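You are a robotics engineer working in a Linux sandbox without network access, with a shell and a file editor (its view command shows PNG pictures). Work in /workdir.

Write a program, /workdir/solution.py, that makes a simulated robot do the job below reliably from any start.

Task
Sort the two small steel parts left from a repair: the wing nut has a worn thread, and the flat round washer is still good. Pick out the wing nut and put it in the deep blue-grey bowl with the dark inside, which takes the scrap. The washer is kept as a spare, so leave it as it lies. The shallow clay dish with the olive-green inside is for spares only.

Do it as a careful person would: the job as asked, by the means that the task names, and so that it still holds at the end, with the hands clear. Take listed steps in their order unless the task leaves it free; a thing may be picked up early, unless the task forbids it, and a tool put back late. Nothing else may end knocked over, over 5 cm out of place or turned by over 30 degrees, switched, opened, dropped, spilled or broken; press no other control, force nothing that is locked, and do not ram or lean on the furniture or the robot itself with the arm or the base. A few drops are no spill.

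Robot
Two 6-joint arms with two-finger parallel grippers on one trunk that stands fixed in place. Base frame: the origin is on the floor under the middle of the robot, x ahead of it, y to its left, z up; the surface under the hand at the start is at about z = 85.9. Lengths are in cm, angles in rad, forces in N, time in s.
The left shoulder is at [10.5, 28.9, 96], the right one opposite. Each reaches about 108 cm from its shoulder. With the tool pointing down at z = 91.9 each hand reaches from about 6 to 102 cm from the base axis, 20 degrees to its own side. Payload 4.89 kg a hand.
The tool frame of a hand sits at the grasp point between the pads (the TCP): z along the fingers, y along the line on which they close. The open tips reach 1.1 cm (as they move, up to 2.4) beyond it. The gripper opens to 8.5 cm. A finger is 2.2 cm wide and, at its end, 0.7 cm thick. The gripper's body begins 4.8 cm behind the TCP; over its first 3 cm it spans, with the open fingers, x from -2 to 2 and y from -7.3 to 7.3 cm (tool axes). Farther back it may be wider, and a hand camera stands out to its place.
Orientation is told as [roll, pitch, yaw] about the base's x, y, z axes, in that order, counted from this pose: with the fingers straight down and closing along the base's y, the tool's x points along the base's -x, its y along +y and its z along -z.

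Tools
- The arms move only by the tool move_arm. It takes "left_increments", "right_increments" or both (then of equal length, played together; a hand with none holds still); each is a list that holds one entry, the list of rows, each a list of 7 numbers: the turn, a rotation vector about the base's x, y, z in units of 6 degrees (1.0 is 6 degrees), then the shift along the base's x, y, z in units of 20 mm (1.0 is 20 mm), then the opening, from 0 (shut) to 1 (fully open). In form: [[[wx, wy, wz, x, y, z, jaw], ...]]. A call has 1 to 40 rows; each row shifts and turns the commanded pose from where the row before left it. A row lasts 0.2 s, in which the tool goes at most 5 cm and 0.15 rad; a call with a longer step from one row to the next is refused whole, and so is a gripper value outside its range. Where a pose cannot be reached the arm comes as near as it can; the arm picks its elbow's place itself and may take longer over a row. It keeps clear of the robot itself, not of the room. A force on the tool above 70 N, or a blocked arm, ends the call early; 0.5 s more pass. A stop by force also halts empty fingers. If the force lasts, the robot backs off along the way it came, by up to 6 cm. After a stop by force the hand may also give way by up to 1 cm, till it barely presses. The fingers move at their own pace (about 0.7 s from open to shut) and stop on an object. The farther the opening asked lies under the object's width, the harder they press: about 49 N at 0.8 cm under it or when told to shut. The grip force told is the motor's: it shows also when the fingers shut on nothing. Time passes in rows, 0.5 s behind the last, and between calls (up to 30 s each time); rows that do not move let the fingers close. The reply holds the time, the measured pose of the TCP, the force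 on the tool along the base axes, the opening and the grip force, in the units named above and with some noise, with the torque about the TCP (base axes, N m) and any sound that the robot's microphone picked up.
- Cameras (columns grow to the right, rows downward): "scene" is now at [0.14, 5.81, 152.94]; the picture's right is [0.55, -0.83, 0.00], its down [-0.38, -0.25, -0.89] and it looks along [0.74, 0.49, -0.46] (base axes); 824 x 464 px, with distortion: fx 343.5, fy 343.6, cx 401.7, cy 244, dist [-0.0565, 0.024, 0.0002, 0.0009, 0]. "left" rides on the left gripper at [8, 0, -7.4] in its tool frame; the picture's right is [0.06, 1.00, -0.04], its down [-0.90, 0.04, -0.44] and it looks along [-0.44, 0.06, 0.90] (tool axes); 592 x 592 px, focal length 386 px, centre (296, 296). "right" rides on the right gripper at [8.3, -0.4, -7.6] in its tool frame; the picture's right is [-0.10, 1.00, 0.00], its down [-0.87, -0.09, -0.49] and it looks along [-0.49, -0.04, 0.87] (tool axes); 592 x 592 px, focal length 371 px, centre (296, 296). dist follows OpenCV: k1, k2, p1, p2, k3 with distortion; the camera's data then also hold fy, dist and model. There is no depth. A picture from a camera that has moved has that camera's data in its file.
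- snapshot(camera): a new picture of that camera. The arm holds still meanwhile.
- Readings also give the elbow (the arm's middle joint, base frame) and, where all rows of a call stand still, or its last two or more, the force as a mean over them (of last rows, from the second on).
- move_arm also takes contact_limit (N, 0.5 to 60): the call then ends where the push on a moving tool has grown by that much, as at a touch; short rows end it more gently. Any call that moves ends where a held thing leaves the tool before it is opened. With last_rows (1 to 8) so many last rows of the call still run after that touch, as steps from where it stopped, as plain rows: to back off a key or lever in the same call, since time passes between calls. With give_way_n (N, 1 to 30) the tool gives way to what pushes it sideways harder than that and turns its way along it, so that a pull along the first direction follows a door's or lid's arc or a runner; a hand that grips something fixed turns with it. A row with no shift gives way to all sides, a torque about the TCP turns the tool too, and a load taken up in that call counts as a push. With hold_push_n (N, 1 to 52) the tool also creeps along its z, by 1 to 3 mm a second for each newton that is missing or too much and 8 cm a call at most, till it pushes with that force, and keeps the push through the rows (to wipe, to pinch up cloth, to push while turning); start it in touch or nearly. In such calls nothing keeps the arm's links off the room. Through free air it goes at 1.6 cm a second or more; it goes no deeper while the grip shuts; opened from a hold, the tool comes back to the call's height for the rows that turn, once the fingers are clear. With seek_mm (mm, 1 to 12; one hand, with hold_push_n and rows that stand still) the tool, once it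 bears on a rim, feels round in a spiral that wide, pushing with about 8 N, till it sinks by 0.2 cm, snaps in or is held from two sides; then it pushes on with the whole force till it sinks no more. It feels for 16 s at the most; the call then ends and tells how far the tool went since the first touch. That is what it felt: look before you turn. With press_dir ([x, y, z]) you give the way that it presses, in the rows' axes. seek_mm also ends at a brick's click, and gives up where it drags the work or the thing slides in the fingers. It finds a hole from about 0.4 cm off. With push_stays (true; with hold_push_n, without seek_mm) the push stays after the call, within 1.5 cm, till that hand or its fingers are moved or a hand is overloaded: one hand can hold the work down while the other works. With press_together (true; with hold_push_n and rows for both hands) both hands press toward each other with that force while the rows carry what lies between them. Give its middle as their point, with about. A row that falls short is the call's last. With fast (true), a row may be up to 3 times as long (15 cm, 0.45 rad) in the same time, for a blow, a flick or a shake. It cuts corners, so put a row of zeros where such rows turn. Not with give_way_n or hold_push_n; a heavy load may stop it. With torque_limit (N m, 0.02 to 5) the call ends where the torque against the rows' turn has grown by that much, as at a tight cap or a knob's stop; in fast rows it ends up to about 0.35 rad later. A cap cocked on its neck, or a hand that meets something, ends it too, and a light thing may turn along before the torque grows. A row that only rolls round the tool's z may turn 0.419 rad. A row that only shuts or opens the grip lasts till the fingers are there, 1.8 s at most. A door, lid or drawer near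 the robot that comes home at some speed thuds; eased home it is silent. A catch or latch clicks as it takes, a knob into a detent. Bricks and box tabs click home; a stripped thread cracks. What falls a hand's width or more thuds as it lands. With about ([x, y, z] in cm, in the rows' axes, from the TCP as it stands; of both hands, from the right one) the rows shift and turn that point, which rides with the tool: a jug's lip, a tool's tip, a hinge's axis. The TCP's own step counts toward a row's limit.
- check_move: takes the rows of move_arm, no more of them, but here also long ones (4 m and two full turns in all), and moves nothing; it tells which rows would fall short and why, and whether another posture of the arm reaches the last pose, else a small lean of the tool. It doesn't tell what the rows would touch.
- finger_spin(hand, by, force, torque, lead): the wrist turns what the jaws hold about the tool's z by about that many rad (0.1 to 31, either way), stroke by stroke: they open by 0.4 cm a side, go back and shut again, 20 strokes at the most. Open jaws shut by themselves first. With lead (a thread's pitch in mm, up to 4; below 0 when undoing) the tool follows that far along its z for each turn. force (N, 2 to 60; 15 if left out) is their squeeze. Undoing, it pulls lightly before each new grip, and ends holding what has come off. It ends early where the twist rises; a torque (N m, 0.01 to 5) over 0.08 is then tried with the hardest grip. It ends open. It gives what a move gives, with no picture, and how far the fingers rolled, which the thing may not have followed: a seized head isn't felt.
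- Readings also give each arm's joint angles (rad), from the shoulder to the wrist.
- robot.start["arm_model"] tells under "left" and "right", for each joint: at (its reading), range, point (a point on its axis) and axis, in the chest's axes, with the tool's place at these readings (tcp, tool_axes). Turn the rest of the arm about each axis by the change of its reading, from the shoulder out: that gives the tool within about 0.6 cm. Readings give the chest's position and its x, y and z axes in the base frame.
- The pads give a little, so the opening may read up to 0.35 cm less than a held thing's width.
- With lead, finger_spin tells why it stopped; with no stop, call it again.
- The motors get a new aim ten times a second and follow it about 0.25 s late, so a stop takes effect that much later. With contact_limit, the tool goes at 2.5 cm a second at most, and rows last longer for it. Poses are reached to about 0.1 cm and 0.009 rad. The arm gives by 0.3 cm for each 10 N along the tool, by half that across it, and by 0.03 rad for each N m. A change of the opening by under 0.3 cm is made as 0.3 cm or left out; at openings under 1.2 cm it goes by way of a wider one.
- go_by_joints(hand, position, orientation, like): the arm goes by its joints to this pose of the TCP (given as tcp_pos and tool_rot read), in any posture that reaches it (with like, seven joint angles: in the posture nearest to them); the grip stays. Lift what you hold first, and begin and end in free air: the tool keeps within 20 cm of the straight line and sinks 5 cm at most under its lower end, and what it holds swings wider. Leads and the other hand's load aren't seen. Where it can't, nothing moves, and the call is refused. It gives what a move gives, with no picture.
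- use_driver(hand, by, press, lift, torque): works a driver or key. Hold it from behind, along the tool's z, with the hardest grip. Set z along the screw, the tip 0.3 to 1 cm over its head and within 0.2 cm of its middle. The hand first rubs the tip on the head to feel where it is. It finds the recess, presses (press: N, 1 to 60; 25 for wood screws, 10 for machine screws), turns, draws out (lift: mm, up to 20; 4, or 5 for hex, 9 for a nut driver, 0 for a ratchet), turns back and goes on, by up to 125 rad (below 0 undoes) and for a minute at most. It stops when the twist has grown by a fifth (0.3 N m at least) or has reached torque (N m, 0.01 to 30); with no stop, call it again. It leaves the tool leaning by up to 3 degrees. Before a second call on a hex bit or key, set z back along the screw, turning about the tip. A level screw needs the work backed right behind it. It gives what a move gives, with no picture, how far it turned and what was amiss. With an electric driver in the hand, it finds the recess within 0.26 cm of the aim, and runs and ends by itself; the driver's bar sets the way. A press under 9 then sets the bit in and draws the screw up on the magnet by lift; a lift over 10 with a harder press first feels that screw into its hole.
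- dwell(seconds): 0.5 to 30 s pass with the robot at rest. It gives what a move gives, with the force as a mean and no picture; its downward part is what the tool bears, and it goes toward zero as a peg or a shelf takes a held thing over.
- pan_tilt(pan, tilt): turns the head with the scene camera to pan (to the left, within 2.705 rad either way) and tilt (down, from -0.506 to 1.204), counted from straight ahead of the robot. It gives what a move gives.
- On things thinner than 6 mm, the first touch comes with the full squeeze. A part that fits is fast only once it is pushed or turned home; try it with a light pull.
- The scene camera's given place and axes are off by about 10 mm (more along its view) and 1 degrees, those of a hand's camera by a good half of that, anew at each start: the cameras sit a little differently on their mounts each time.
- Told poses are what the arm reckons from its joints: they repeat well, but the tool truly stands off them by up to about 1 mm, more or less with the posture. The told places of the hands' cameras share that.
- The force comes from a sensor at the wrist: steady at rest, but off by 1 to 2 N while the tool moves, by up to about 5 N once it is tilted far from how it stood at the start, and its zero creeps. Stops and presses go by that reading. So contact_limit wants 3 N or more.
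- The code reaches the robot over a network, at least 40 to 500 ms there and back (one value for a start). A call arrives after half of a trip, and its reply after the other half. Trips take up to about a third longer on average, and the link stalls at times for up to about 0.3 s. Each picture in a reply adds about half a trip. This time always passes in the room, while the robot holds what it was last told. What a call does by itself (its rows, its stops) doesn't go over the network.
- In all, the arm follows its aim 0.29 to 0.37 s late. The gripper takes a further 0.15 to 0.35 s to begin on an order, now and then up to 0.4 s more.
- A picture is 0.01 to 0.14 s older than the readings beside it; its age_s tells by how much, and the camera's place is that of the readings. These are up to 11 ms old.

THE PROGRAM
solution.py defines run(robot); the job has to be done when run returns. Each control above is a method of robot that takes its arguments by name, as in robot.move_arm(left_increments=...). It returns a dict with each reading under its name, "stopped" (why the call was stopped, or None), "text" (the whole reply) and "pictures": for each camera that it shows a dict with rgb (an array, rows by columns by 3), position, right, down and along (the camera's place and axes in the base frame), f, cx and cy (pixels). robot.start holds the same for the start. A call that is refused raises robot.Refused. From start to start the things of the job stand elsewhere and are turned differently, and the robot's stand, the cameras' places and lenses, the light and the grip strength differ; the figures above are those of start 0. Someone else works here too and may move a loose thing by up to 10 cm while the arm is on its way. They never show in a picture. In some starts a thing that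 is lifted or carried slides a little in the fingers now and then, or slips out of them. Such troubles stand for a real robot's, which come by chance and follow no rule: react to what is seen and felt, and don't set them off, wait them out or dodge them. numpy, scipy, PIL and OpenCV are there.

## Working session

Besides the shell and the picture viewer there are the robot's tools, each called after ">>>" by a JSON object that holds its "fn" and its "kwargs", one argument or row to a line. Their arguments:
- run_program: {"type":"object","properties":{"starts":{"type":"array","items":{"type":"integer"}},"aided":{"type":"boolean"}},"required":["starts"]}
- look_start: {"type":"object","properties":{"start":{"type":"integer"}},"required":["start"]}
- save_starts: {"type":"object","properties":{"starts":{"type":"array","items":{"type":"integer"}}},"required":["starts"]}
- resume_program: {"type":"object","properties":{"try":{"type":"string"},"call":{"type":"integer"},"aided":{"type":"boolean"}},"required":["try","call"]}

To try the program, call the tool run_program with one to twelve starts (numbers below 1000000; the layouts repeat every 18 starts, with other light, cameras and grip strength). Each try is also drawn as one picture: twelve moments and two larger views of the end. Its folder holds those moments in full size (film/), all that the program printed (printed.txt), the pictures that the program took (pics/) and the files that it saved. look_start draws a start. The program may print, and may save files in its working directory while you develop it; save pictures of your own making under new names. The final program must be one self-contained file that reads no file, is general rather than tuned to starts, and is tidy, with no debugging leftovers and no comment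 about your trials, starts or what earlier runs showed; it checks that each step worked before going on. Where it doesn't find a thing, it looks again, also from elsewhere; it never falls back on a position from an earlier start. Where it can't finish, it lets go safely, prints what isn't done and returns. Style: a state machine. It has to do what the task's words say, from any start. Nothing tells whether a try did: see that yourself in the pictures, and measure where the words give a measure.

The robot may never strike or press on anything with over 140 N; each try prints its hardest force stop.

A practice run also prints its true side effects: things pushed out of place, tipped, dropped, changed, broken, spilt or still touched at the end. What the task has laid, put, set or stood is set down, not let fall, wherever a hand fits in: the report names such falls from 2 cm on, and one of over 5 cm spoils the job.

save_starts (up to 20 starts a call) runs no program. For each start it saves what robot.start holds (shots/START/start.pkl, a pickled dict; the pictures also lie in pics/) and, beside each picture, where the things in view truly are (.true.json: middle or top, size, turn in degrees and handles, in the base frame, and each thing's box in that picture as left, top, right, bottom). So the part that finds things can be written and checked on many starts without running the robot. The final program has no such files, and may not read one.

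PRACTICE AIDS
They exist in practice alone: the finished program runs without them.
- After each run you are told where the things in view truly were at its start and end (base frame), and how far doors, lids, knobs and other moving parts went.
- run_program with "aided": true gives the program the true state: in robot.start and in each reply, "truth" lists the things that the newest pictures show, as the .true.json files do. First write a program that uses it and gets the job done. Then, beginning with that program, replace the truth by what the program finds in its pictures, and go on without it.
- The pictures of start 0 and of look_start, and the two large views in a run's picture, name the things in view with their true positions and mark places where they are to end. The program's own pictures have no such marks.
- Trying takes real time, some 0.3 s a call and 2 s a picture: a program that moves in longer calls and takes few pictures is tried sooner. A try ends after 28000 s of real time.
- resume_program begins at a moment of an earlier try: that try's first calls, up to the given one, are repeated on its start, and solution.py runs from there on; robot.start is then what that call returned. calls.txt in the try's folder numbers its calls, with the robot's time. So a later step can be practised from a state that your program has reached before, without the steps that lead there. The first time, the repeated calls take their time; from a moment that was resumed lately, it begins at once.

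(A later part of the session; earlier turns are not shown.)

```bash
cd /workdir; sed -n 520,950p solution.py
```

```text
    for rest in NUT_RESTS:
        yaws = np.arange(0, 180 if rest == "base" else 360, 7.5) * DEG
        nut = best_of(coarse.locate(Nut(near, rest, yaw, k * span)) for yaw in yaws for k in (0.95, 1.05))
        fine = Matcher(views, nut.place, 0.5, 20, rings)
        for step in (3 * DEG, 1.5 * DEG):
            nut = best_of(fine.locate(replace(nut, yaw=nut.yaw + k * step)) for k in range(-2, 3))
            nut = best_of(fine.locate(replace(nut, span=k * span)) for k in np.arange(0.88, 1.16, 0.03))
            nut = best_of(fine.locate(replace(nut, tallness=k)) for k in (0.48, 0.53, 0.58))
        matches.append(replace(nut, score=nut.score * (THIN_OUTLINE_WEIGHT if rest == "wing" else 1)))
    return best_of(matches)


def busy_spots(views, near, within, rings, count):
    """Places where edges of many directions meet, the busiest first. Long edges cancel out."""
    grid = Grid(near + PART_LEVEL * UP, within + 2, 12)
    busy = 0
    for view in views:
        field = edges_seen(view, grid, rings)
        strength = cv2.GaussianBlur(np.linalg.norm(field, axis=2), (0, 0), 0.3 * grid.scale)
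        agreement = np.linalg.norm(cv2.GaussianBlur(field, (0, 0), 0.3 * grid.scale), axis=2)
        busy += cv2.GaussianBlur(strength - agreement, (0, 0), 0.6 * grid.scale)
    points = grid.points()
    busy *= apart(points, near) < within
    spots = []
    while len(spots) < count and busy.max() > 0:
        spots.append(grid.points(cv2.minMaxLoc(busy)[3]))
        busy[apart(points, spots[-1]) < 2.2] = 0
    return spots


def large_patches(mask, least_area):
    _, labels, stats, _ = cv2.connectedComponentsWithStats(np.uint8(mask), connectivity=4)
    return mask & (stats[labels, cv2.CC_STAT_AREA] > least_area)


def things_in(view):
    """Mask of the pixels that are unlike the counter: dark, coloured, or on a thin dark line."""
    rgb = cv2.GaussianBlur(view.rgb, (0, 0), 1)
    weakest, strongest, grey = rgb.min(axis=2), rgb.max(axis=2), rgb.mean(axis=2)
    lines = grey < 0.75 * cv2.morphologyEx(grey, cv2.MORPH_CLOSE, np.ones((9, 9)))
    return cv2.dilate(np.uint8((weakest < 0.3) | (weakest < 0.78 * strongest) | lines), np.ones((3, 3))) > 0


# ---------------------------------------------------------------- moving

class Setback(Exception):
    """A step did not end as planned."""


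class Arm:
    """One arm: its reach, its moves and its camera."""
    TOOL_DOWN = np.diag([-1.0, 1.0, -1.0])
    MOST_ROWS, MOST_TURN = 40, 0.12

    def __init__(self, robot, side):
        self.robot, self.side, self.reading = robot, side, robot.start
        self.sign = 1 if side == "left" else -1
        self.mount = Mount()
        self.asked_opening = FULL_OPENING
        self.home = self.pose
        model = robot.start["arm_model"][side]
        point, axis = np.array(model["point"]), np.array(model["axis"])
        wrist = point[5] + axis[5] * ((point[6] - point[5]) @ axis[5])
        self.shoulder = point[0] + robot.start["chest position"]
        self.offset = (wrist - point[0]) @ axis[1]
        self.length = np.linalg.norm(np.cross(np.diff(point[[1, 3, 4]], axis=0), axis[1]), axis=1).sum()
        self.wrist_length = np.linalg.norm(wrist - point[5])
        self.tool_length = np.linalg.norm(wrist - model["tcp"])
        self.most_roll = np.abs(model["range"][6]).min() - 0.05

    @property
    def pose(self):
        angles = self.reading[self.side + "_tool_rot"]
        return Pose(np.array(self.reading[self.side + "_tcp_pos"], float),
                    Rotation.from_euler("xyz", angles).as_matrix() @ self.TOOL_DOWN)

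    @property
    def opening(self):
        return float(np.clip(self.reading[self.side + "_grip_width"], 0, FULL_OPENING))

    @property
    def holding(self):
        return self.asked_opening == 0 and self.opening > 0.15

    def wrist_frame(self, position, pointing):
        """The wrist's centre, the normal of the arm's plane and the wrist link's direction."""
        wrist = position - self.tool_length * pointing
        x, y, _ = wrist - self.shoulder
        normal = level(np.arctan2(y, x) + np.arccos(np.clip(self.offset / np.hypot(x, y), -1, 1)))
        return wrist, normal, unit(np.cross(pointing, normal))

    def roll(self, pose):
        """The last joint's angle at a pose, up to its sign."""
        link = self.wrist_frame(pose.position, pose.axes[:, 2])[2]
        return np.arctan2(link @ pose.axes[:, 1], -link @ pose.axes[:, 0])

    def reaches(self, pose, spare=0.0):
        wrist, normal, link = self.wrist_frame(pose.position, pose.axes[:, 2])
        stretch = np.linalg.norm(wrist - self.wrist_length * link - self.offset * normal - self.shoulder)
        return stretch < self.length - 0.3 - spare and abs(self.roll(pose)) < self.most_roll - 0.1 * spare

    def wrist_points(self, pose):
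        """Points round the lower side of the wrist's housings and of the forearm's end."""
        wrist, normal, link = self.wrist_frame(pose.position, pose.axes[:, 2])
        knuckle = wrist - self.wrist_length * link
        centres = np.array([wrist, knuckle - 3 * link, knuckle - 1.1 * self.offset * normal])
        shell = 4.8 * np.vstack([circle(6), -UP])
        return (centres[:, None] + shell).reshape(-1, 3)

    def between(self, start, goal, pace):
        """Poses on a straight line, one per row; the last joint never passes its stop."""
        first, last = self.roll(start), self.roll(goal)

        def pose_at(share):
            position = start.position + share * (goal.position - start.position)
            z = unit((1 - share) * start.axes[:, 2] + share * goal.axes[:, 2])
            x = turn(z * (first + share * (last - first))) @ -self.wrist_frame(position, z)[2]
            return Pose(position, np.column_stack([x, np.cross(z, x), z]))

        turning = 5 * np.linalg.norm(self.turns([pose_at(k / 5) for k in range(6)]), axis=1).max()
        count = 1 + int(max(np.linalg.norm(goal.position - start.position) / pace, turning / self.MOST_TURN))
        return [pose_at(k / count) for k in range(1, count + 1)]

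    @staticmethod
    def turns(poses):
        return Rotation.from_matrix([b.axes @ a.axes.T for a, b in zip(poses, poses[1:])]).as_rotvec()

    def path(self, waypoints, pace):
        poses = [self.pose]
        for goal in waypoints:
            poses += self.between(poses[-1], goal, pace)
        return poses

    def play(self, steps, openings, **options):
        """Send rows of turn and shift; returns why the robot stopped early, or None."""
        rows = np.c_[steps, np.broadcast_to(openings, len(steps)) / FULL_OPENING]
        for first in range(0, len(rows), self.MOST_ROWS):
            options[self.side + "_increments"] = [rows[first:first + self.MOST_ROWS].tolist()]
            self.reading = self.robot.move_arm(**options)
            if self.reading["stopped"]:
                return self.reading["stopped"]
        return None

    def follow(self, waypoints, pace, **options):
        poses = self.path(waypoints, pace)
        poses.append(poses[-1])
        shifts = np.diff([pose.position for pose in poses], axis=0)
        return self.play(np.c_[self.turns(poses) / (6 * DEG), shifts / 2], self.asked_opening, **options)

    def go(self, *waypoints, pace=3.0):
        """Move through free air, and make sure of having arrived."""
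        for remaining in (waypoints, waypoints[-1:]):
            stopped = self.follow(remaining, pace)
            if stopped:
                raise Setback(stopped)
            miss = np.linalg.norm(self.pose.position - waypoints[-1].position)
            if miss < 0.4:
                return
        raise Setback(f"the {self.side} hand stayed {miss:.1f} cm short of its goal")

    def feel_down(self, goal, tolerance):
        """Sink gently to a pose; returns how far above it a touch ended the move.

        A touch that comes earlier than the tolerance counts only if it repeats.
        """
        gap = np.inf
        for _ in range(4):
            stopped = self.follow([goal], 0.25, contact_limit=4)
            before, gap = gap, self.pose.position[2] - goal.position[2]
            if not stopped or gap < tolerance or before - gap < 0.2:
                break
        return gap

    def grip(self, opening):
        self.asked_opening = min(opening, FULL_OPENING)
        self.play(np.zeros((3, 6)), self.asked_opening)

    def shut_gently(self):
        """Shut in small steps, so that the part can settle between the pads."""
        openings = np.arange(self.opening - 0.35, 0.5, -0.35)
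        self.play(np.zeros((len(openings), 6)), openings)
        self.grip(0)

    def look(self):
        picture = self.robot.snapshot(camera=self.side)["pictures"][self.side]
        return View(picture, self.mount, self.pose, self.opening)


# ---------------------------------------------------------------- planning

class Worktop:
    """What has been seen of the counter and of the things on it."""
    CLUTTER_AREA, CLUTTER_HEIGHT, CLUTTER_BERTH = 15.0, 24.0, 8.0

    def __init__(self, dish, bowl):
        self.dish, self.bowl, self.washer = dish, bowl, None
        self.chart = self.room = None

    @property
    def height(self):
        return self.dish.foot

    @property
    def middle(self):
        return at_height((self.dish.centre + self.bowl.centre) / 2, self.height)

    @property
    def nut_span(self):
        return 0.57 * self.dish.radius

    def off_vessels(self, view, margin):
        return (view.hull(self.dish.outline(margin)) | view.hull(self.bowl.outline(margin))) == 0

    def chart_clutter(self, views):
        """Map how far each place is from anything large that no view showed as counter, dish or bowl."""
        self.chart = Grid(self.middle, 50, 2)
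        places, gap = self.chart.points(), cv2.getStructuringElement(cv2.MORPH_ELLIPSE, (15, 15))
        bare = self.surface(places, 1.5) > self.height
        seen = np.zeros_like(bare)
        for view in views:
            outside = self.off_vessels(view, 1.2)
            shown, things = (view.only(mask).rectify(self.chart)[1] for mask in (outside, outside & things_in(view)))
            seen |= shown
            bare |= shown & (cv2.morphologyEx(np.uint8(things), cv2.MORPH_CLOSE, gap) == 0)
        clutter = cv2.morphologyEx(np.uint8(seen & ~bare), cv2.MORPH_CLOSE, gap) > 0
        clutter = large_patches(clutter, self.CLUTTER_AREA * self.chart.scale ** 2)
        self.room = ndimage.distance_transform_edt(~clutter) / self.chart.scale

    def room_at(self, points):
        column, row = np.moveaxis(self.chart.pixels(points), -1, 0)
        return ndimage.map_coordinates(self.room, [row, column], order=1, mode="nearest")

    def crowding(self, points):
        """0 when all points keep well away from the clutter, and inf when a low one is next to it."""
        near = np.clip(1 - self.room_at(points) / self.CLUTTER_BERTH, 0, 1) ** 2
        low = np.clip((self.height + self.CLUTTER_HEIGHT - points[:, 2]) / 8, 0, 1)
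        crowding = (near * low).max()
        return crowding if crowding < 0.7 else np.inf

    def surface(self, points, margin=0.0):
        return np.maximum(self.height, np.maximum(self.dish.surface(points, margin),
                                                  self.bowl.surface(points, margin)))

    def clearance(self, points, margin):
        """Least height of the points over what lies within the margin round them."""
        surface = self.surface(points, margin)
        if self.washer is not None:
            over = apart(points, self.washer.place) < self.washer.radius + margin
            surface = np.maximum(surface, over * (self.washer.place[2] + self.washer.thickness + 0.1))
        return (points[:, 2] - surface).min()

    def vessel_at(self, point):
        return next((vessel for vessel in (self.dish, self.bowl) if vessel.holds(point)), None)

    def counter_in(self, view):
        """Mask of the pixels that show the counter, or small things on it."""
        outside = self.off_vessels(view, 0.25)
        things = outside & (view.unhidden() > 0) & things_in(view)
        clutter = large_patches(things, self.CLUTTER_AREA * (view.focal / (view.eye[2] - self.height)) ** 2)
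        return outside & (cv2.dilate(np.uint8(clutter), np.ones((11, 11))) == 0)

    def rings(self):
        """The edges of the dish's floor and of the washer."""
        rings = [(self.dish.floor, self.dish.ware.floor_radius * self.dish.radius)]
        if self.washer is not None:
            rings += [(self.washer.place + self.washer.thickness * UP, k * self.washer.radius) for k in (0.5, 1)]
        return rings

    def matches(self, views, near, within, count):
        spots = busy_spots(views, near, within, self.rings(), count)
        return [match_nut(views, at_height(spot, near[2]), self.nut_span, self.rings()) for spot in spots]

    def nuts_in(self, views, vessel):
        """Matches of the wing nut on a vessel's floor."""
        views = [view.only(view.hull(vessel.mouth())) for view in views]
        nuts = self.matches(views, vessel.floor, vessel.ware.floor_radius * vessel.radius, 3)
        return [nut for nut in nuts if apart(nut.points(), vessel.centre).max() < 0.97 * vessel.radius
                and apart(nut.place, vessel.centre) < vessel.ware.floor_radius * vessel.radius]

    def nuts_on_counter(self, views, near, within, count):
        """Matches of the wing nut on the free counter, no farther than it can have been carried."""
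        views = [view.only(self.counter_in(view)) for view in views]
        nuts = self.matches(views, at_height(near, self.height), within, count)
        onward = unit(self.bowl.floor - self.dish.floor)
        return [nut for nut in nuts if self.vessel_at(nut.place) is None and self.room_at(nut.place[None]) > 2
                and (nut.place - self.bowl.floor) @ onward < 3]


def cheapest(options, surcharge):
    """The best plan among (cost, plan) pairs; surcharge is added lazily, and is inf for a bad plan."""
    best, least = None, np.inf
    for cost, plan in sorted(options, key=lambda option: option[0]):
        if cost >= least:
            break
        cost += surcharge(plan)
        if cost < least:
            best, least = plan, cost
    return best


@dataclass(frozen=True)
class Grasp:
    """A raised grasp keeps the finger tips above the washer; any other feels for the floor."""
    pose: Pose
    opening: float
    raised: bool


class Planner:
    """Chooses poses and routes that an arm reaches and that keep it off the other things."""
    HEADINGS = np.arange(-180, 180, 5) * DEG
    TILTS = np.arange(3, 48, 4) * DEG
    HOVER = 3.2
    SPARE_REACH = 0.5

    def __init__(self, arm, worktop):
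        self.arm, self.worktop = arm, worktop

    def body(self, pose, opening, load=()):
        tool = np.vstack([hand_points(round(opening, 1)), np.reshape(load, (-1, 3))])
        return np.vstack([pose.to_base(tool), self.arm.wrist_points(pose)])

    def surcharge(self, pose, opening, margin, clearance, headroom):
        """Cost of standing at a pose from which the hand can still rise by the headroom."""
        if not all(self.arm.reaches(pose.shifted(rise * UP), self.SPARE_REACH) for rise in (headroom, 0)):
            return np.inf
        body = self.body(pose, opening)
        return 8 * self.worktop.crowding(body) if self.worktop.clearance(body, margin) > clearance else np.inf

    def leans(self, position):
        """Headings and tilts that nearly reach a place, with a cost for turning the hand."""
        roll = self.arm.roll(self.arm.pose)
        for heading, tilt in product(self.HEADINGS, self.TILTS):
            pose = Pose.leaning(position, heading, tilt)
            if self.arm.reaches(pose, spare=-6):
                yield 0.3 * abs(self.arm.roll(pose) - roll) + 0.4 * heading ** 2, heading, tilt

    def lookout(self, target, height, tilt_wanted, aside=0.0):
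        """A pose at some height over a target from which the camera has it in plain view."""
        options = []
        for cost, heading, tilt in self.leans(target + height * UP - 0.3 * height * level(0.0)):
            back = 3 + max(0, height * np.tan(tilt - 20 * DEG) - 1)
            for side in (0, -2.5, 2.5):
                position = target + height * UP - back * level(heading) + (aside + side) * level(heading + 90 * DEG)
                options.append((cost + ((tilt - tilt_wanted) / (12 * DEG)) ** 2 + 0.1 * abs(side),
                                Pose.leaning(position, heading, tilt)))
        return cheapest(options, lambda pose: 2 * self.surcharge(pose, FULL_OPENING, 1.5, 1.5, 0))

    def grasps(self, nut):
        """Ways to take the nut, with their costs: best across its wings, low, and with room to spare."""
        points, tip = nut.points(), tip_reach(HUB_WIDTH)
        # An upright pad would jam between the wings of a nut that lies on its side; its corner does not.
        least_tilt, best_tilt = (0, 20 * DEG) if nut.rest in ("base", "wing") else (22 * DEG, 33 * DEG)
        for cost, heading, tilt in self.leans(nut.place + 6 * UP):
            ahead = level(heading)
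            cost += 8 * np.sin(heading - nut.yaw) ** 2 + ((tilt - best_tilt) / (28 * DEG)) ** 2
            # The pads' lowest corner goes a little short of the hub, so that their faces bite on it.
            bite = (min(0.5 / np.tan(tilt), 2 * PAD_HALF_WIDTH) - 0.5 * np.tan(tilt)) / 2
            lowest = Pose.leaning(nut.place - bite * ahead, heading, tilt)
            lowest = lowest.shifted(lowest.axes @ [PAD_HALF_WIDTH, 0, -tip])
            if tilt < least_tilt or self.surcharge(lowest, 2, 0, -2.5, self.HOVER - 1) == np.inf:
                continue
            for raised, slide in product((False, True), (0, -0.4, 0.4, -1, 1)):
                pose = lowest.shifted((0.45 if raised else 0.05) * UP + slide * ahead)
                x, y, z = pose.to_tool(points).T
                behind_front = (x - PAD_HALF_WIDTH) * np.cos(tilt) + (z - tip) * np.sin(tilt) < 0.3
                met = y[behind_front & (x > -PAD_HALF_WIDTH - 0.3) & (z < tip + 0.3)]
                if len(met) == 0:
                    continue
                pose = pose.shifted(pose.axes[:, 1] * (met.max() + met.min()) / 2)
                for gap in (0.8, 0.5, 0.25):
                    yield (cost + 3 * (0.8 - gap) ** 2 + 2.5 * raised + 4 * slide ** 2,
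                           Grasp(pose, np.ptp(met) + 2 * gap, raised))

    def grasp(self, nut):
        def surcharge(grasp):
            cost = self.surcharge(grasp.pose, grasp.opening, 0.25, 0, self.HOVER)
            shutting = (self.body(grasp.pose, share * grasp.opening) for share in (0.2, 0.6))
            free = cost < np.inf and all(self.worktop.clearance(body, 0.25) > 0 for body in shutting)
            return cost if free else np.inf

        return cheapest(self.grasps(nut), surcharge)

    def set_down(self, load, opening):
        """The pose at which the load (points in the tool frame) rests in the middle of the bowl."""
        bowl, options = self.worktop.bowl, []
        tips = np.vstack([load, hand_points(round(self.arm.opening, 1))])
        for cost, heading, tilt in self.leans(bowl.centre + 4 * UP):
            pose = Pose.leaning(np.zeros(3), heading, tilt)
            foot = at_height(pose.to_base(load).mean(axis=0), pose.to_base(tips)[:, 2].min())
            for slide in (0, -1.2, 1.2):
                options.append((cost + ((tilt - self.arm.pose.tilt) / (20 * DEG)) ** 2 + 0.5 * abs(slide),
                                pose.shifted(bowl.floor - foot + slide * level(heading))))
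        headroom = self.rim_headroom
        return cheapest(options, lambda pose: 2 * self.surcharge(pose, opening, 0.8, -0.3, headroom))

    @property
    def rim_headroom(self):
        """The rise that takes a hand from the bowl's floor to clear of its rim."""
        bowl = self.worktop.bowl
        return bowl.centre[2] - bowl.floor[2] + 1.5

    def route(self, goal, opening, load=()):
        """Waypoints to a goal: straight if that is free, else higher up or nearer to the robot."""
        start, over_rim = self.arm.pose, self.worktop.bowl.centre[2] + 4.2
        routes = [[goal]]
        for z, first, second in product((over_rim, over_rim + 4), (0, 4, 9, 14), (0, 4, 9)):
            routes.append([pose.shifted([-back, 0, max(0, z - pose.position[2])])
                           for pose, back in ((start, first), (goal, second))] + [goal])

        def length(route):
            return np.linalg.norm(np.diff([pose.position for pose in [start] + route], axis=0), axis=1).sum()

        def clearance(pose):
            return self.worktop.clearance(self.body(pose, opening, load), 0.2)

        wanted = min(1.0, clearance(start) - 0.1, clearance(goal) - 0.1)

        def surcharge(route):
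            poses = self.arm.path(route, 1.0)[1:]
            if not all(self.arm.reaches(pose) and clearance(pose) > wanted for pose in poses):
                return np.inf
            bodies = [self.body(pose, opening, load) for pose in poses]
            tight = sum(self.worktop.clearance(body, 1.5) < 1.0 for body in bodies)
            crowding = [self.worktop.crowding(body) for body in bodies]
            return 3 * tight + 30 * max(crowding) + 30 * np.mean(crowding)

        return cheapest([(length(route), route) for route in routes], surcharge)


# ---------------------------------------------------------------- the job
```

```bash
cd /workdir; sed -n 950,1302p solution.py; cat dev/p9_dev.py; cat dev/build.sh
```

```text
# ---------------------------------------------------------------- the job

class State(Enum):
    SURVEY = auto()
    CHANGE_HANDS = auto()
    MEASURE = auto()
    INSPECT = auto()
    SEARCH = auto()
    SCAN = auto()
    APPROACH = auto()
    GRASP = auto()
    CARRY = auto()
    SET_DOWN = auto()
    VERIFY = auto()
    RECOVER = auto()
    FINISH = auto()
    GIVE_UP = auto()
    END = auto()


class Job:
    """The state machine. Each state is a method that returns the next state."""
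    MOST_STEPS, MOST_SETBACKS = 120, 10
    # The hand's y and heading for the first looks over the counter: one along it, the others across it.
    SIDE_STATION = (12, 55 * DEG)
    STATIONS = ((10, 5 * DEG), (0, 8 * DEG), (14, 30 * DEG), (2, 30 * DEG), (0, -30 * DEG), (-10, -40 * DEG))
    STATION_X, STATION_TILT = 52.0, 55 * DEG
    PARKING_X, PARKING_Y = 38.0, 36.0
    # The tilt and side step of each close look, and the score that a match needs over the looks so far.
    CLOSE_LOOKS = ((28 * DEG, 0, 0.42), (38 * DEG, 4, 0.28), (24 * DEG, -4, 0.18))
    # The least score for a nut anywhere but in the vessel that should hold it.
    STRAY_SCORE = 0.28

    def __init__(self, robot):
        self.robot = robot
        self.arm, self.other = Arm(robot, "left"), Arm(robot, "right")
        self.worktop = self.planner = self.bowl_sighting = None
        self.views, self.sightings, self.station = [], [], None
        self.nut = self.plan = self.load = self.resting = self.unconfirmed = None
        self.lead = self.agenda = self.washer_lay = None
        self.released = False
        self.visits = Counter()
        self.trouble = ""

    def run(self):
        state = State.SURVEY
        while state is not State.END:
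            self.visits[state] += 1
            if sum(self.visits.values()) > self.MOST_STEPS or self.visits[State.RECOVER] > self.MOST_SETBACKS:
                state = self.fail(f"too many attempts failed ({self.trouble})")
            try:
                state = getattr(self, state.name.lower())()
            except (Setback, self.robot.Refused) as setback:
                print(f"{state.name}: {setback}")
                self.trouble = str(setback)
                state = State.END if state in (State.FINISH, State.GIVE_UP) else State.RECOVER

    def fail(self, reason):
        self.trouble = reason
        return State.GIVE_UP

    def travel(self, goal, opening=None):
        """Go to a pose by a free route; an empty hand takes the given opening where there is room."""
        arm, load = self.arm, self.load if self.arm.holding else ()
        if opening is not None and opening < arm.opening:
            arm.grip(opening)
        route = None if goal is None else self.planner.route(goal, arm.opening, load)
        if route is None:
            raise Setback("the hand has no free way to where it is needed")
        arm.go(*route, pace=2.0 if arm.holding else 2.5)
        if opening is not None and opening > arm.asked_opening:
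            arm.grip(opening)

    def look_at(self, target, height, tilt, aside=0.0):
        self.travel(self.planner.lookout(target, height, tilt, aside), None if self.arm.holding else FULL_OPENING)
        return self.arm.look()

    def track(self, view, vessel, within=13):
        """Update a vessel's place from a view; tells whether the view shows it."""
        sighting = (find_rim(view, vessel.ware, vessel.centre, within, (vessel.radius - 0.3, vessel.radius + 0.3))
                    or trace_rim(view, vessel.ware, vessel.centre, vessel.radius))
        if sighting is None:
            return False
        centre, radius = sighting.circle_at(vessel.centre[2])
        if abs(radius / vessel.radius - 1) > 0.07:
            return False
        vessel.centre = centre
        return True

    def update(self, view):
        """Take note of where the view shows the dish, the bowl and the washer now."""
        worktop = self.worktop
        self.track(view, worktop.bowl)
        if self.track(view, worktop.dish):
            worktop.washer = find_washer(view, worktop.dish) or worktop.washer

    @property
    def own_views(self):
        return [view for view in self.views if view.mount is self.arm.mount]

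    def look_from(self, y, heading):
        """Add a view from high over the counter's front, if the arm reaches that station."""
        station = Pose.leaning(np.array([self.STATION_X, y, self.arm.home.position[2]]), heading, self.STATION_TILT)
        if not self.arm.reaches(station):
            return False
        self.arm.go(station)
        self.station = station
        self.views.append(self.arm.look())
        return True

    def survey(self):
        """From high up, find the dish in two views, which gives the counter's height, and the bowl."""
        arm, other = self.arm, self.other
        parking = np.array([self.PARKING_X, other.sign * self.PARKING_Y, other.home.position[2]])
        other.go(Pose(parking, other.home.axes))
        ahead = np.array([self.STATION_X + 30, 0, arm.home.position[2] - 28])
        arm.asked_opening, self.sightings = FULL_OPENING, []
        if not self.views:
            self.look_from(*self.SIDE_STATION)
        for station in self.STATIONS:
            if not self.look_from(*station):
                continue
            sighting = find_rim(self.views[-1], DISH, ahead, 45, (4, 10))
            self.sightings += [sighting] if sighting else []
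            if len(self.sightings) < 2:
                continue
            dish = Vessel.triangulated(DISH, self.sightings)
            if dish is None:
                self.sightings = self.sightings[-1:]
            elif self.find_bowl(dish):
                self.worktop = Worktop(dish, Vessel.standing(BOWL, self.bowl_sighting, dish.foot))
                self.worktop.chart_clutter(self.views)
                self.planner = Planner(arm, self.worktop)
                better = self.stretch(other) < self.stretch(arm) - 2
                return State.CHANGE_HANDS if better and not self.visits[State.CHANGE_HANDS] else State.MEASURE
        return self.fail("the dish and the bowl were not both found")

    def find_bowl(self, dish):
        """Tells whether one of the views shows most of the bowl's rim."""
        for view in reversed(self.own_views):
            sighting = find_rim(view, BOWL, dish.centre + 3 * UP, 45, (0.9 * dish.radius, 1.4 * dish.radius))
            if sighting is not None and sighting.share > 0.65:
                self.bowl_sighting = sighting
                return True
        return False

    def stretch(self, arm):
        return max(apart(vessel.centre, arm.shoulder) for vessel in (self.worktop.dish, self.worktop.bowl))

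    def change_hands(self):
        """Leave the job to the arm that reaches it better."""
        self.withdraw()
        self.arm, self.other, self.planner = self.other, self.arm, None
        return State.SURVEY

    def withdraw(self):
        """Draw the hand back and up, to the free front of the counter."""
        pose = self.arm.pose
        if self.planner is not None and pose.position[2] < self.worktop.height + 20:
            self.travel(self.station)

    def measure(self):
        """Come closer to the dish, and fit the camera's mount and the dish's height."""
        worktop = self.worktop
        fitted = False
        for height, tilt, aside in ((16, 45 * DEG, 0), (9, 28 * DEG, 0), (13, 40 * DEG, -4), (13, 40 * DEG, 4)):
            dish = worktop.dish
            self.views.append(self.look_at(dish.floor, height, tilt, aside))
            fitted = fitted or fit_mount_shift(self.own_views)
            sighting = find_rim(self.views[-1], DISH, dish.centre, 13, (0.8 * dish.radius, 1.2 * dish.radius))
            if sighting is None:
                continue
            self.sightings.append(sighting)
            dish = Vessel.triangulated(DISH, self.sightings) if fitted else worktop.dish
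            if dish is None:
                self.sightings = [sighting]
                worktop.dish.centre = sighting.circle_at(worktop.dish.centre[2])[0]
                continue
            worktop.dish, worktop.bowl = dish, Vessel.standing(BOWL, self.bowl_sighting, dish.foot)
            worktop.chart_clutter(self.views)
            if fitted and height < 16 and len(self.sightings) > 2:
                self.lead = dish.floor if self.nut is None else self.nut.place
                return State.INSPECT
        raise Setback("the dish could not be measured from close by")

    def inspect(self):
        """Look closely at the place where the nut should be, from more sides while in doubt."""
        worktop, views = self.worktop, []
        vessel = worktop.vessel_at(self.lead)
        for tilt, aside, needed in self.CLOSE_LOOKS:
            target = self.lead if vessel is None else vessel.floor
            views.append(self.look_at(target, 9 if vessel is worktop.dish else 11, tilt, aside))
            self.update(views[-1])
            if vessel is None:
                nut = best_of(worktop.nuts_on_counter(views, self.lead, 4, 2))
            else:
                nut = best_of(worktop.nuts_in(views, vessel))
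            if vessel is not (worktop.bowl if self.released else worktop.dish):
                needed = max(needed, self.STRAY_SCORE)
            if nut is not None and nut.score > needed:
                self.nut, self.agenda = nut, None
                return State.FINISH if vessel is worktop.bowl else State.APPROACH
        return State.SEARCH

    def search(self):
        """Go through the vessels and the counter, beginning near the hand."""
        if self.agenda is None:
            worktop, hand = self.worktop, self.arm.pose.position
            dish, bowl, middle = worktop.dish.floor, worktop.bowl.floor, worktop.middle
            stretches = [dish, dish - [14, 8, 0], dish - [30, 8, 0], middle - [8, 0, 0], middle - [24, 0, 0]]
            self.agenda = [(State.INSPECT, dish), (State.INSPECT, bowl)] + [(State.SCAN, place) for place in stretches]
            self.agenda.sort(key=lambda item: apart(item[1], hand) + 8 * (item[0] is State.SCAN))
        if self.agenda:
            state, self.lead = self.agenda.pop(0)
            return state
        if self.released:
            return self.fail("it was let go on the bowl's floor, but could not be seen afterwards")
        return self.fail("it was not found")

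    def scan(self):
        """Look over a stretch of the counter, and put what is like the nut first on the agenda."""
        view = self.look_at(self.lead, 15, 32 * DEG)
        self.update(view)
        self.views.append(view)
        self.worktop.chart_clutter(self.views)
        nut = best_of(self.worktop.nuts_on_counter([view], self.lead, 22, 5))
        if nut is not None and nut.score > 0.8 * self.STRAY_SCORE:
            self.agenda.insert(0, (State.INSPECT, nut.place))
        return State.SEARCH

    def approach(self):
        """Bring the fingers just over the nut, and see that it is still there."""
        worktop, nut = self.worktop, self.nut
        self.plan = self.planner.grasp(nut)
        if self.plan is None:
            if self.visits[State.CHANGE_HANDS] < 3 and Planner(self.other, worktop).grasp(nut):
                return State.CHANGE_HANDS
            return self.fail("it lies where neither hand can take it")
        self.travel(self.plan.pose.shifted(Planner.HOVER * UP), self.plan.opening)
        view = self.arm.look()
        seen = match_nut([view], nut.place, worktop.nut_span, worktop.rings())
        still_there = seen.score > 0.5 * nut.score and apart(seen.place, nut.place) < 0.4
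        found_twice = self.unconfirmed is not None and apart(self.unconfirmed, nut.place) < 0.4
        self.lead = self.unconfirmed = nut.place
        return State.GRASP if still_there or found_twice else State.INSPECT

    def grasp(self):
        """Lower the fingers round the nut, shut them, and lift."""
        arm, goal = self.arm, self.plan.pose
        self.unconfirmed, self.washer_lay = None, self.washer_lay or self.worktop.washer
        beyond = 0 if self.plan.raised else 1.3
        gap = arm.feel_down(goal.shifted(-beyond * UP), beyond + 0.25) - beyond
        if gap > 0.45:
            raise Setback(f"the fingers met something {gap:.1f} cm above the grasp")
        if arm.reading["stopped"] or beyond:
            arm.go(arm.pose.shifted((EASE_OFF + tip_reach(HUB_WIDTH) - tip_reach(arm.opening)) * UP))
        arm.shut_gently()
        if not arm.holding:
            raise Setback("the fingers shut on nothing")
        self.load = arm.pose.to_tool(self.nut.points())
        self.released = False
        arm.go(goal.shifted(Planner.HOVER * UP), pace=1.0)
        return State.CARRY

    def check_grip(self):
        if not self.arm.holding:
            raise Setback("the wing nut slipped out of the fingers")

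    def carry(self):
        """Bring the nut over the bowl, and see that the bowl is still under it."""
        arm, bowl = self.arm, self.worktop.bowl
        self.check_grip()
        self.resting = self.planner.set_down(self.load, arm.opening + RELEASE_GAP)
        if self.resting is None:
            return self.fail("the hand cannot reach into the bowl")
        self.travel(self.resting.shifted(self.planner.rim_headroom * UP))
        self.check_grip()
        expected = bowl.centre
        if not self.track(arm.look(), bowl):
            views = (self.look_at(bowl.floor, 17, 45 * DEG, aside) for aside in (0, -8, 8))
            if not any(self.track(view, bowl, within=25) for view in views):
                return self.fail("the bowl was not found again")
        self.resting = self.resting.shifted(bowl.centre - expected)
        return State.SET_DOWN if apart(bowl.centre, expected) < 1.2 else State.CARRY

    def set_down(self):
        """Lower the nut until it touches the bowl's floor, let go, and rise."""
        arm, over_rim = self.arm, self.resting.shifted(self.planner.rim_headroom * UP)
        arm.go(over_rim, self.resting.shifted(1.8 * UP), pace=1.5)
        arm.feel_down(self.resting.shifted(-1.5 * UP), 2.0)
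        self.check_grip()
        if not arm.reading["stopped"]:
            raise Setback("the bowl's floor was not felt")
        arm.go(arm.pose.shifted(EASE_OFF * UP))
        held = arm.opening
        arm.grip(held + RELEASE_GAP)
        if arm.opening < held + RELEASE_GAP / 2:
            raise Setback("the fingers did not open")
        self.released = True
        arm.go(over_rim, pace=1.5)
        return State.VERIFY

    def verify(self):
        """Have the bowl inspected for the nut."""
        self.lead = self.worktop.bowl.floor
        return State.INSPECT

    def recover(self):
        """After a setback: ease the hand up, then go on from what it holds and what is known."""
        arm = self.arm
        arm.grip(arm.asked_opening)
        if self.planner is None or self.lead is None:
            self.withdraw()
            return State.SURVEY
        if not arm.holding and arm.opening < 2:
            arm.grip(2)
        rise = self.worktop.bowl.centre[2] + 4 - arm.pose.position[2]
        while rise > 0.5 and not arm.reaches(arm.pose.shifted(rise * UP)):
            rise -= 0.5
        if rise > 0.5:
            arm.go(arm.pose.shifted(rise * UP), pace=1.0)
        return State.CARRY if arm.holding else State.SEARCH

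    def finish(self):
        """See that the washer still lies as it did, and clear the work."""
        print("The wing nut is in the bowl." if self.released else "The wing nut slipped and fell into the bowl.")
        dish = self.worktop.dish
        view = self.look_at(dish.floor, 12, 38 * DEG)
        washer = find_washer(view, dish) if self.track(view, dish) else None
        if washer is None:
            print("The washer could not be seen in the dish.")
        elif self.washer_lay is not None and apart(washer.place, self.washer_lay.place) > 0.6:
            print(f"The washer lies {apart(washer.place, self.washer_lay.place):.1f} cm from where it lay.")
        self.withdraw()
        return State.END

    def give_up(self):
        """Put back what the hand holds, clear the work, and say what is left."""
        print(f"Not done: the wing nut is not known to be in the bowl, because {self.trouble}")
        arm = self.arm
        if arm.holding:
            with suppress(Setback):
                self.travel(self.plan.pose.shifted(Planner.HOVER * UP))
            above = arm.pose
            arm.feel_down(Pose(at_height(above.position, self.worktop.height), above.axes), 0)
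            arm.grip(arm.opening + RELEASE_GAP)
            arm.go(above, pace=1.0)
        self.withdraw()
        return State.END


def run(robot):
    Job(robot).run()


# ======== dev wrapper
import pickle, time, traceback
np.set_printoptions(precision=2, suppress=True, linewidth=160)
import builtins
TRACE = open('trace.txt', 'w')
def say(*a): builtins.print(*a, file=TRACE, flush=True)
def print(*a): say(*a); builtins.print(*a)
class Logged:
    def __init__(s, robot):
        s.r, s.start, s.Refused, s.log = robot, robot.start, robot.Refused, [("start", {}, dict(robot.start))]
        s.job = None; s.injected = 0; s.state = ''
    def call(s, name, **kw):
        r = getattr(s.r, name)(**kw); s.log.append((name, dict(kw, state=s.state), dict(r)))
        if name == 'snapshot': say('   pic', sum(l[0] == 'snapshot' for l in s.log))
        elif r['stopped']: say('   stopped:', r['stopped'])
        return r
    def move_arm(s, **kw):
        if INJECT and s.state == INJECT['state'] and s.injected < INJECT.get('times', 1) and s.job.arm.holding:
            key = s.job.arm.side + '_increments'
            rows = kw[key][0]
            if np.abs(np.array(rows)[:, :6]).sum() > 0:
                s.injected += 1
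                rng = np.random.default_rng(int(abs(s.start['left_tcp_pos'][0]) * 100 + s.start['pictures']['left']['rgb'].sum()) + s.injected)
                k = max(0, int(len(rows) * rng.uniform(*INJECT['share'])))
                o = (s.job.arm.opening + 0.9) / 8.5
                hold = [[0] * 6 + [o]] * (int(rng.integers(1, 4)) if k == 0 else 0)
                rows = rows[:k] + hold + [r[:6] + [o] for r in rows[k:k + 4]] + [[0] * 6 + [o]] * 2
                s.call('move_arm', **{key: [rows[:40]]})
                say('   INJECTED DROP', k, len(hold))
                r = dict(s.call('move_arm', **{key: [[[0] * 7] * 3]})); r['stopped'] = 'injected'
                return r
        return s.call('move_arm', **kw)
    def snapshot(s, **kw): return s.call('snapshot', **kw)
def show(n):
    return None if n is None else f"{n.rest} {n.place} yaw {n.yaw/DEG:.0f} span {n.span:.2f} s={n.score:.2f}"
def instrument(job, R):
    def wrap(name):
        f = getattr(job, name)
        def g():
            R.state = name; t = time.process_time()
            say(f"> {name} t={job.arm.reading['t']:.1f}")
            try: return f()
            finally:
                a = job.arm; p = a.pose; w = job.worktop
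                say(f"   cpu {time.process_time()-t:.1f} {a.side} at {p.position} tilt {p.tilt/DEG:.0f} head {np.arctan2(p.axes[1,0],p.axes[0,0])/DEG:.0f} w={a.opening:.2f}")
                if name == 'approach' and job.plan: say('   plan', job.plan.pose.position, round(job.plan.opening, 2), 'crowd', round(w.crowding(job.planner.body(job.plan.pose, job.plan.opening)), 2))
                if name in ('inspect', 'scan'):
                    t = R.log[-1][2].get('truth') or []; t = t['things'] if isinstance(t, dict) else t
                    say('   TRUE', [(x['centre'], x.get('yaw'), x.get('tilt')) for x in t if x['name'] == 'wing nut'])
                if w and name in ('survey', 'measure', 'inspect'):
                    say(f"   dish {w.dish.centre} r{w.dish.radius:.2f} bowl {w.bowl.centre} r{w.bowl.radius:.2f} washer {None if w.washer is None else w.washer.place} nut {show(job.nut)}")
        setattr(job, name, g)
    for st in State:
        if st is not State.END: wrap(st.name.lower())
_match = match_nut
def match_nut(*a, **k):
    n = _match(*a, **k); say('     match', show(n)); return n
_rim = find_rim
def find_rim(view, ware, *a, **k):
    r = _rim(view, ware, *a, **k); say('     rim', 'dish' if ware is DISH else 'bowl', r and round(r.share, 2)); return r
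def run(robot):
    R = Logged(robot)
    import signal
    def boom(*a): raise RuntimeError('cpu limit')
    try:
        signal.signal(signal.SIGPROF, boom); signal.setitimer(signal.ITIMER_PROF, 240)
    except Exception as e: say('no timer', e)
    try:
        R.job = job = Job(R); instrument(job, R); job.run()
    except Exception:
        print(traceback.format_exc())
    finally:
        pickle.dump(R.log, open('log.pkl', 'wb'))
cd /workdir/dev
sh build_see.sh
cat p0_head.py p1_see.py p2_move.py p3_plan.py p4_job.py | grep -v DBG > /workdir/solution.py
if [ "$1" != final ]; then echo "INJECT = ${2:-None}" >> /workdir/solution.py; cat p9_dev.py >> /workdir/solution.py; fi
python3 -c "import ast;ast.parse(open('/workdir/solution.py').read())"
```

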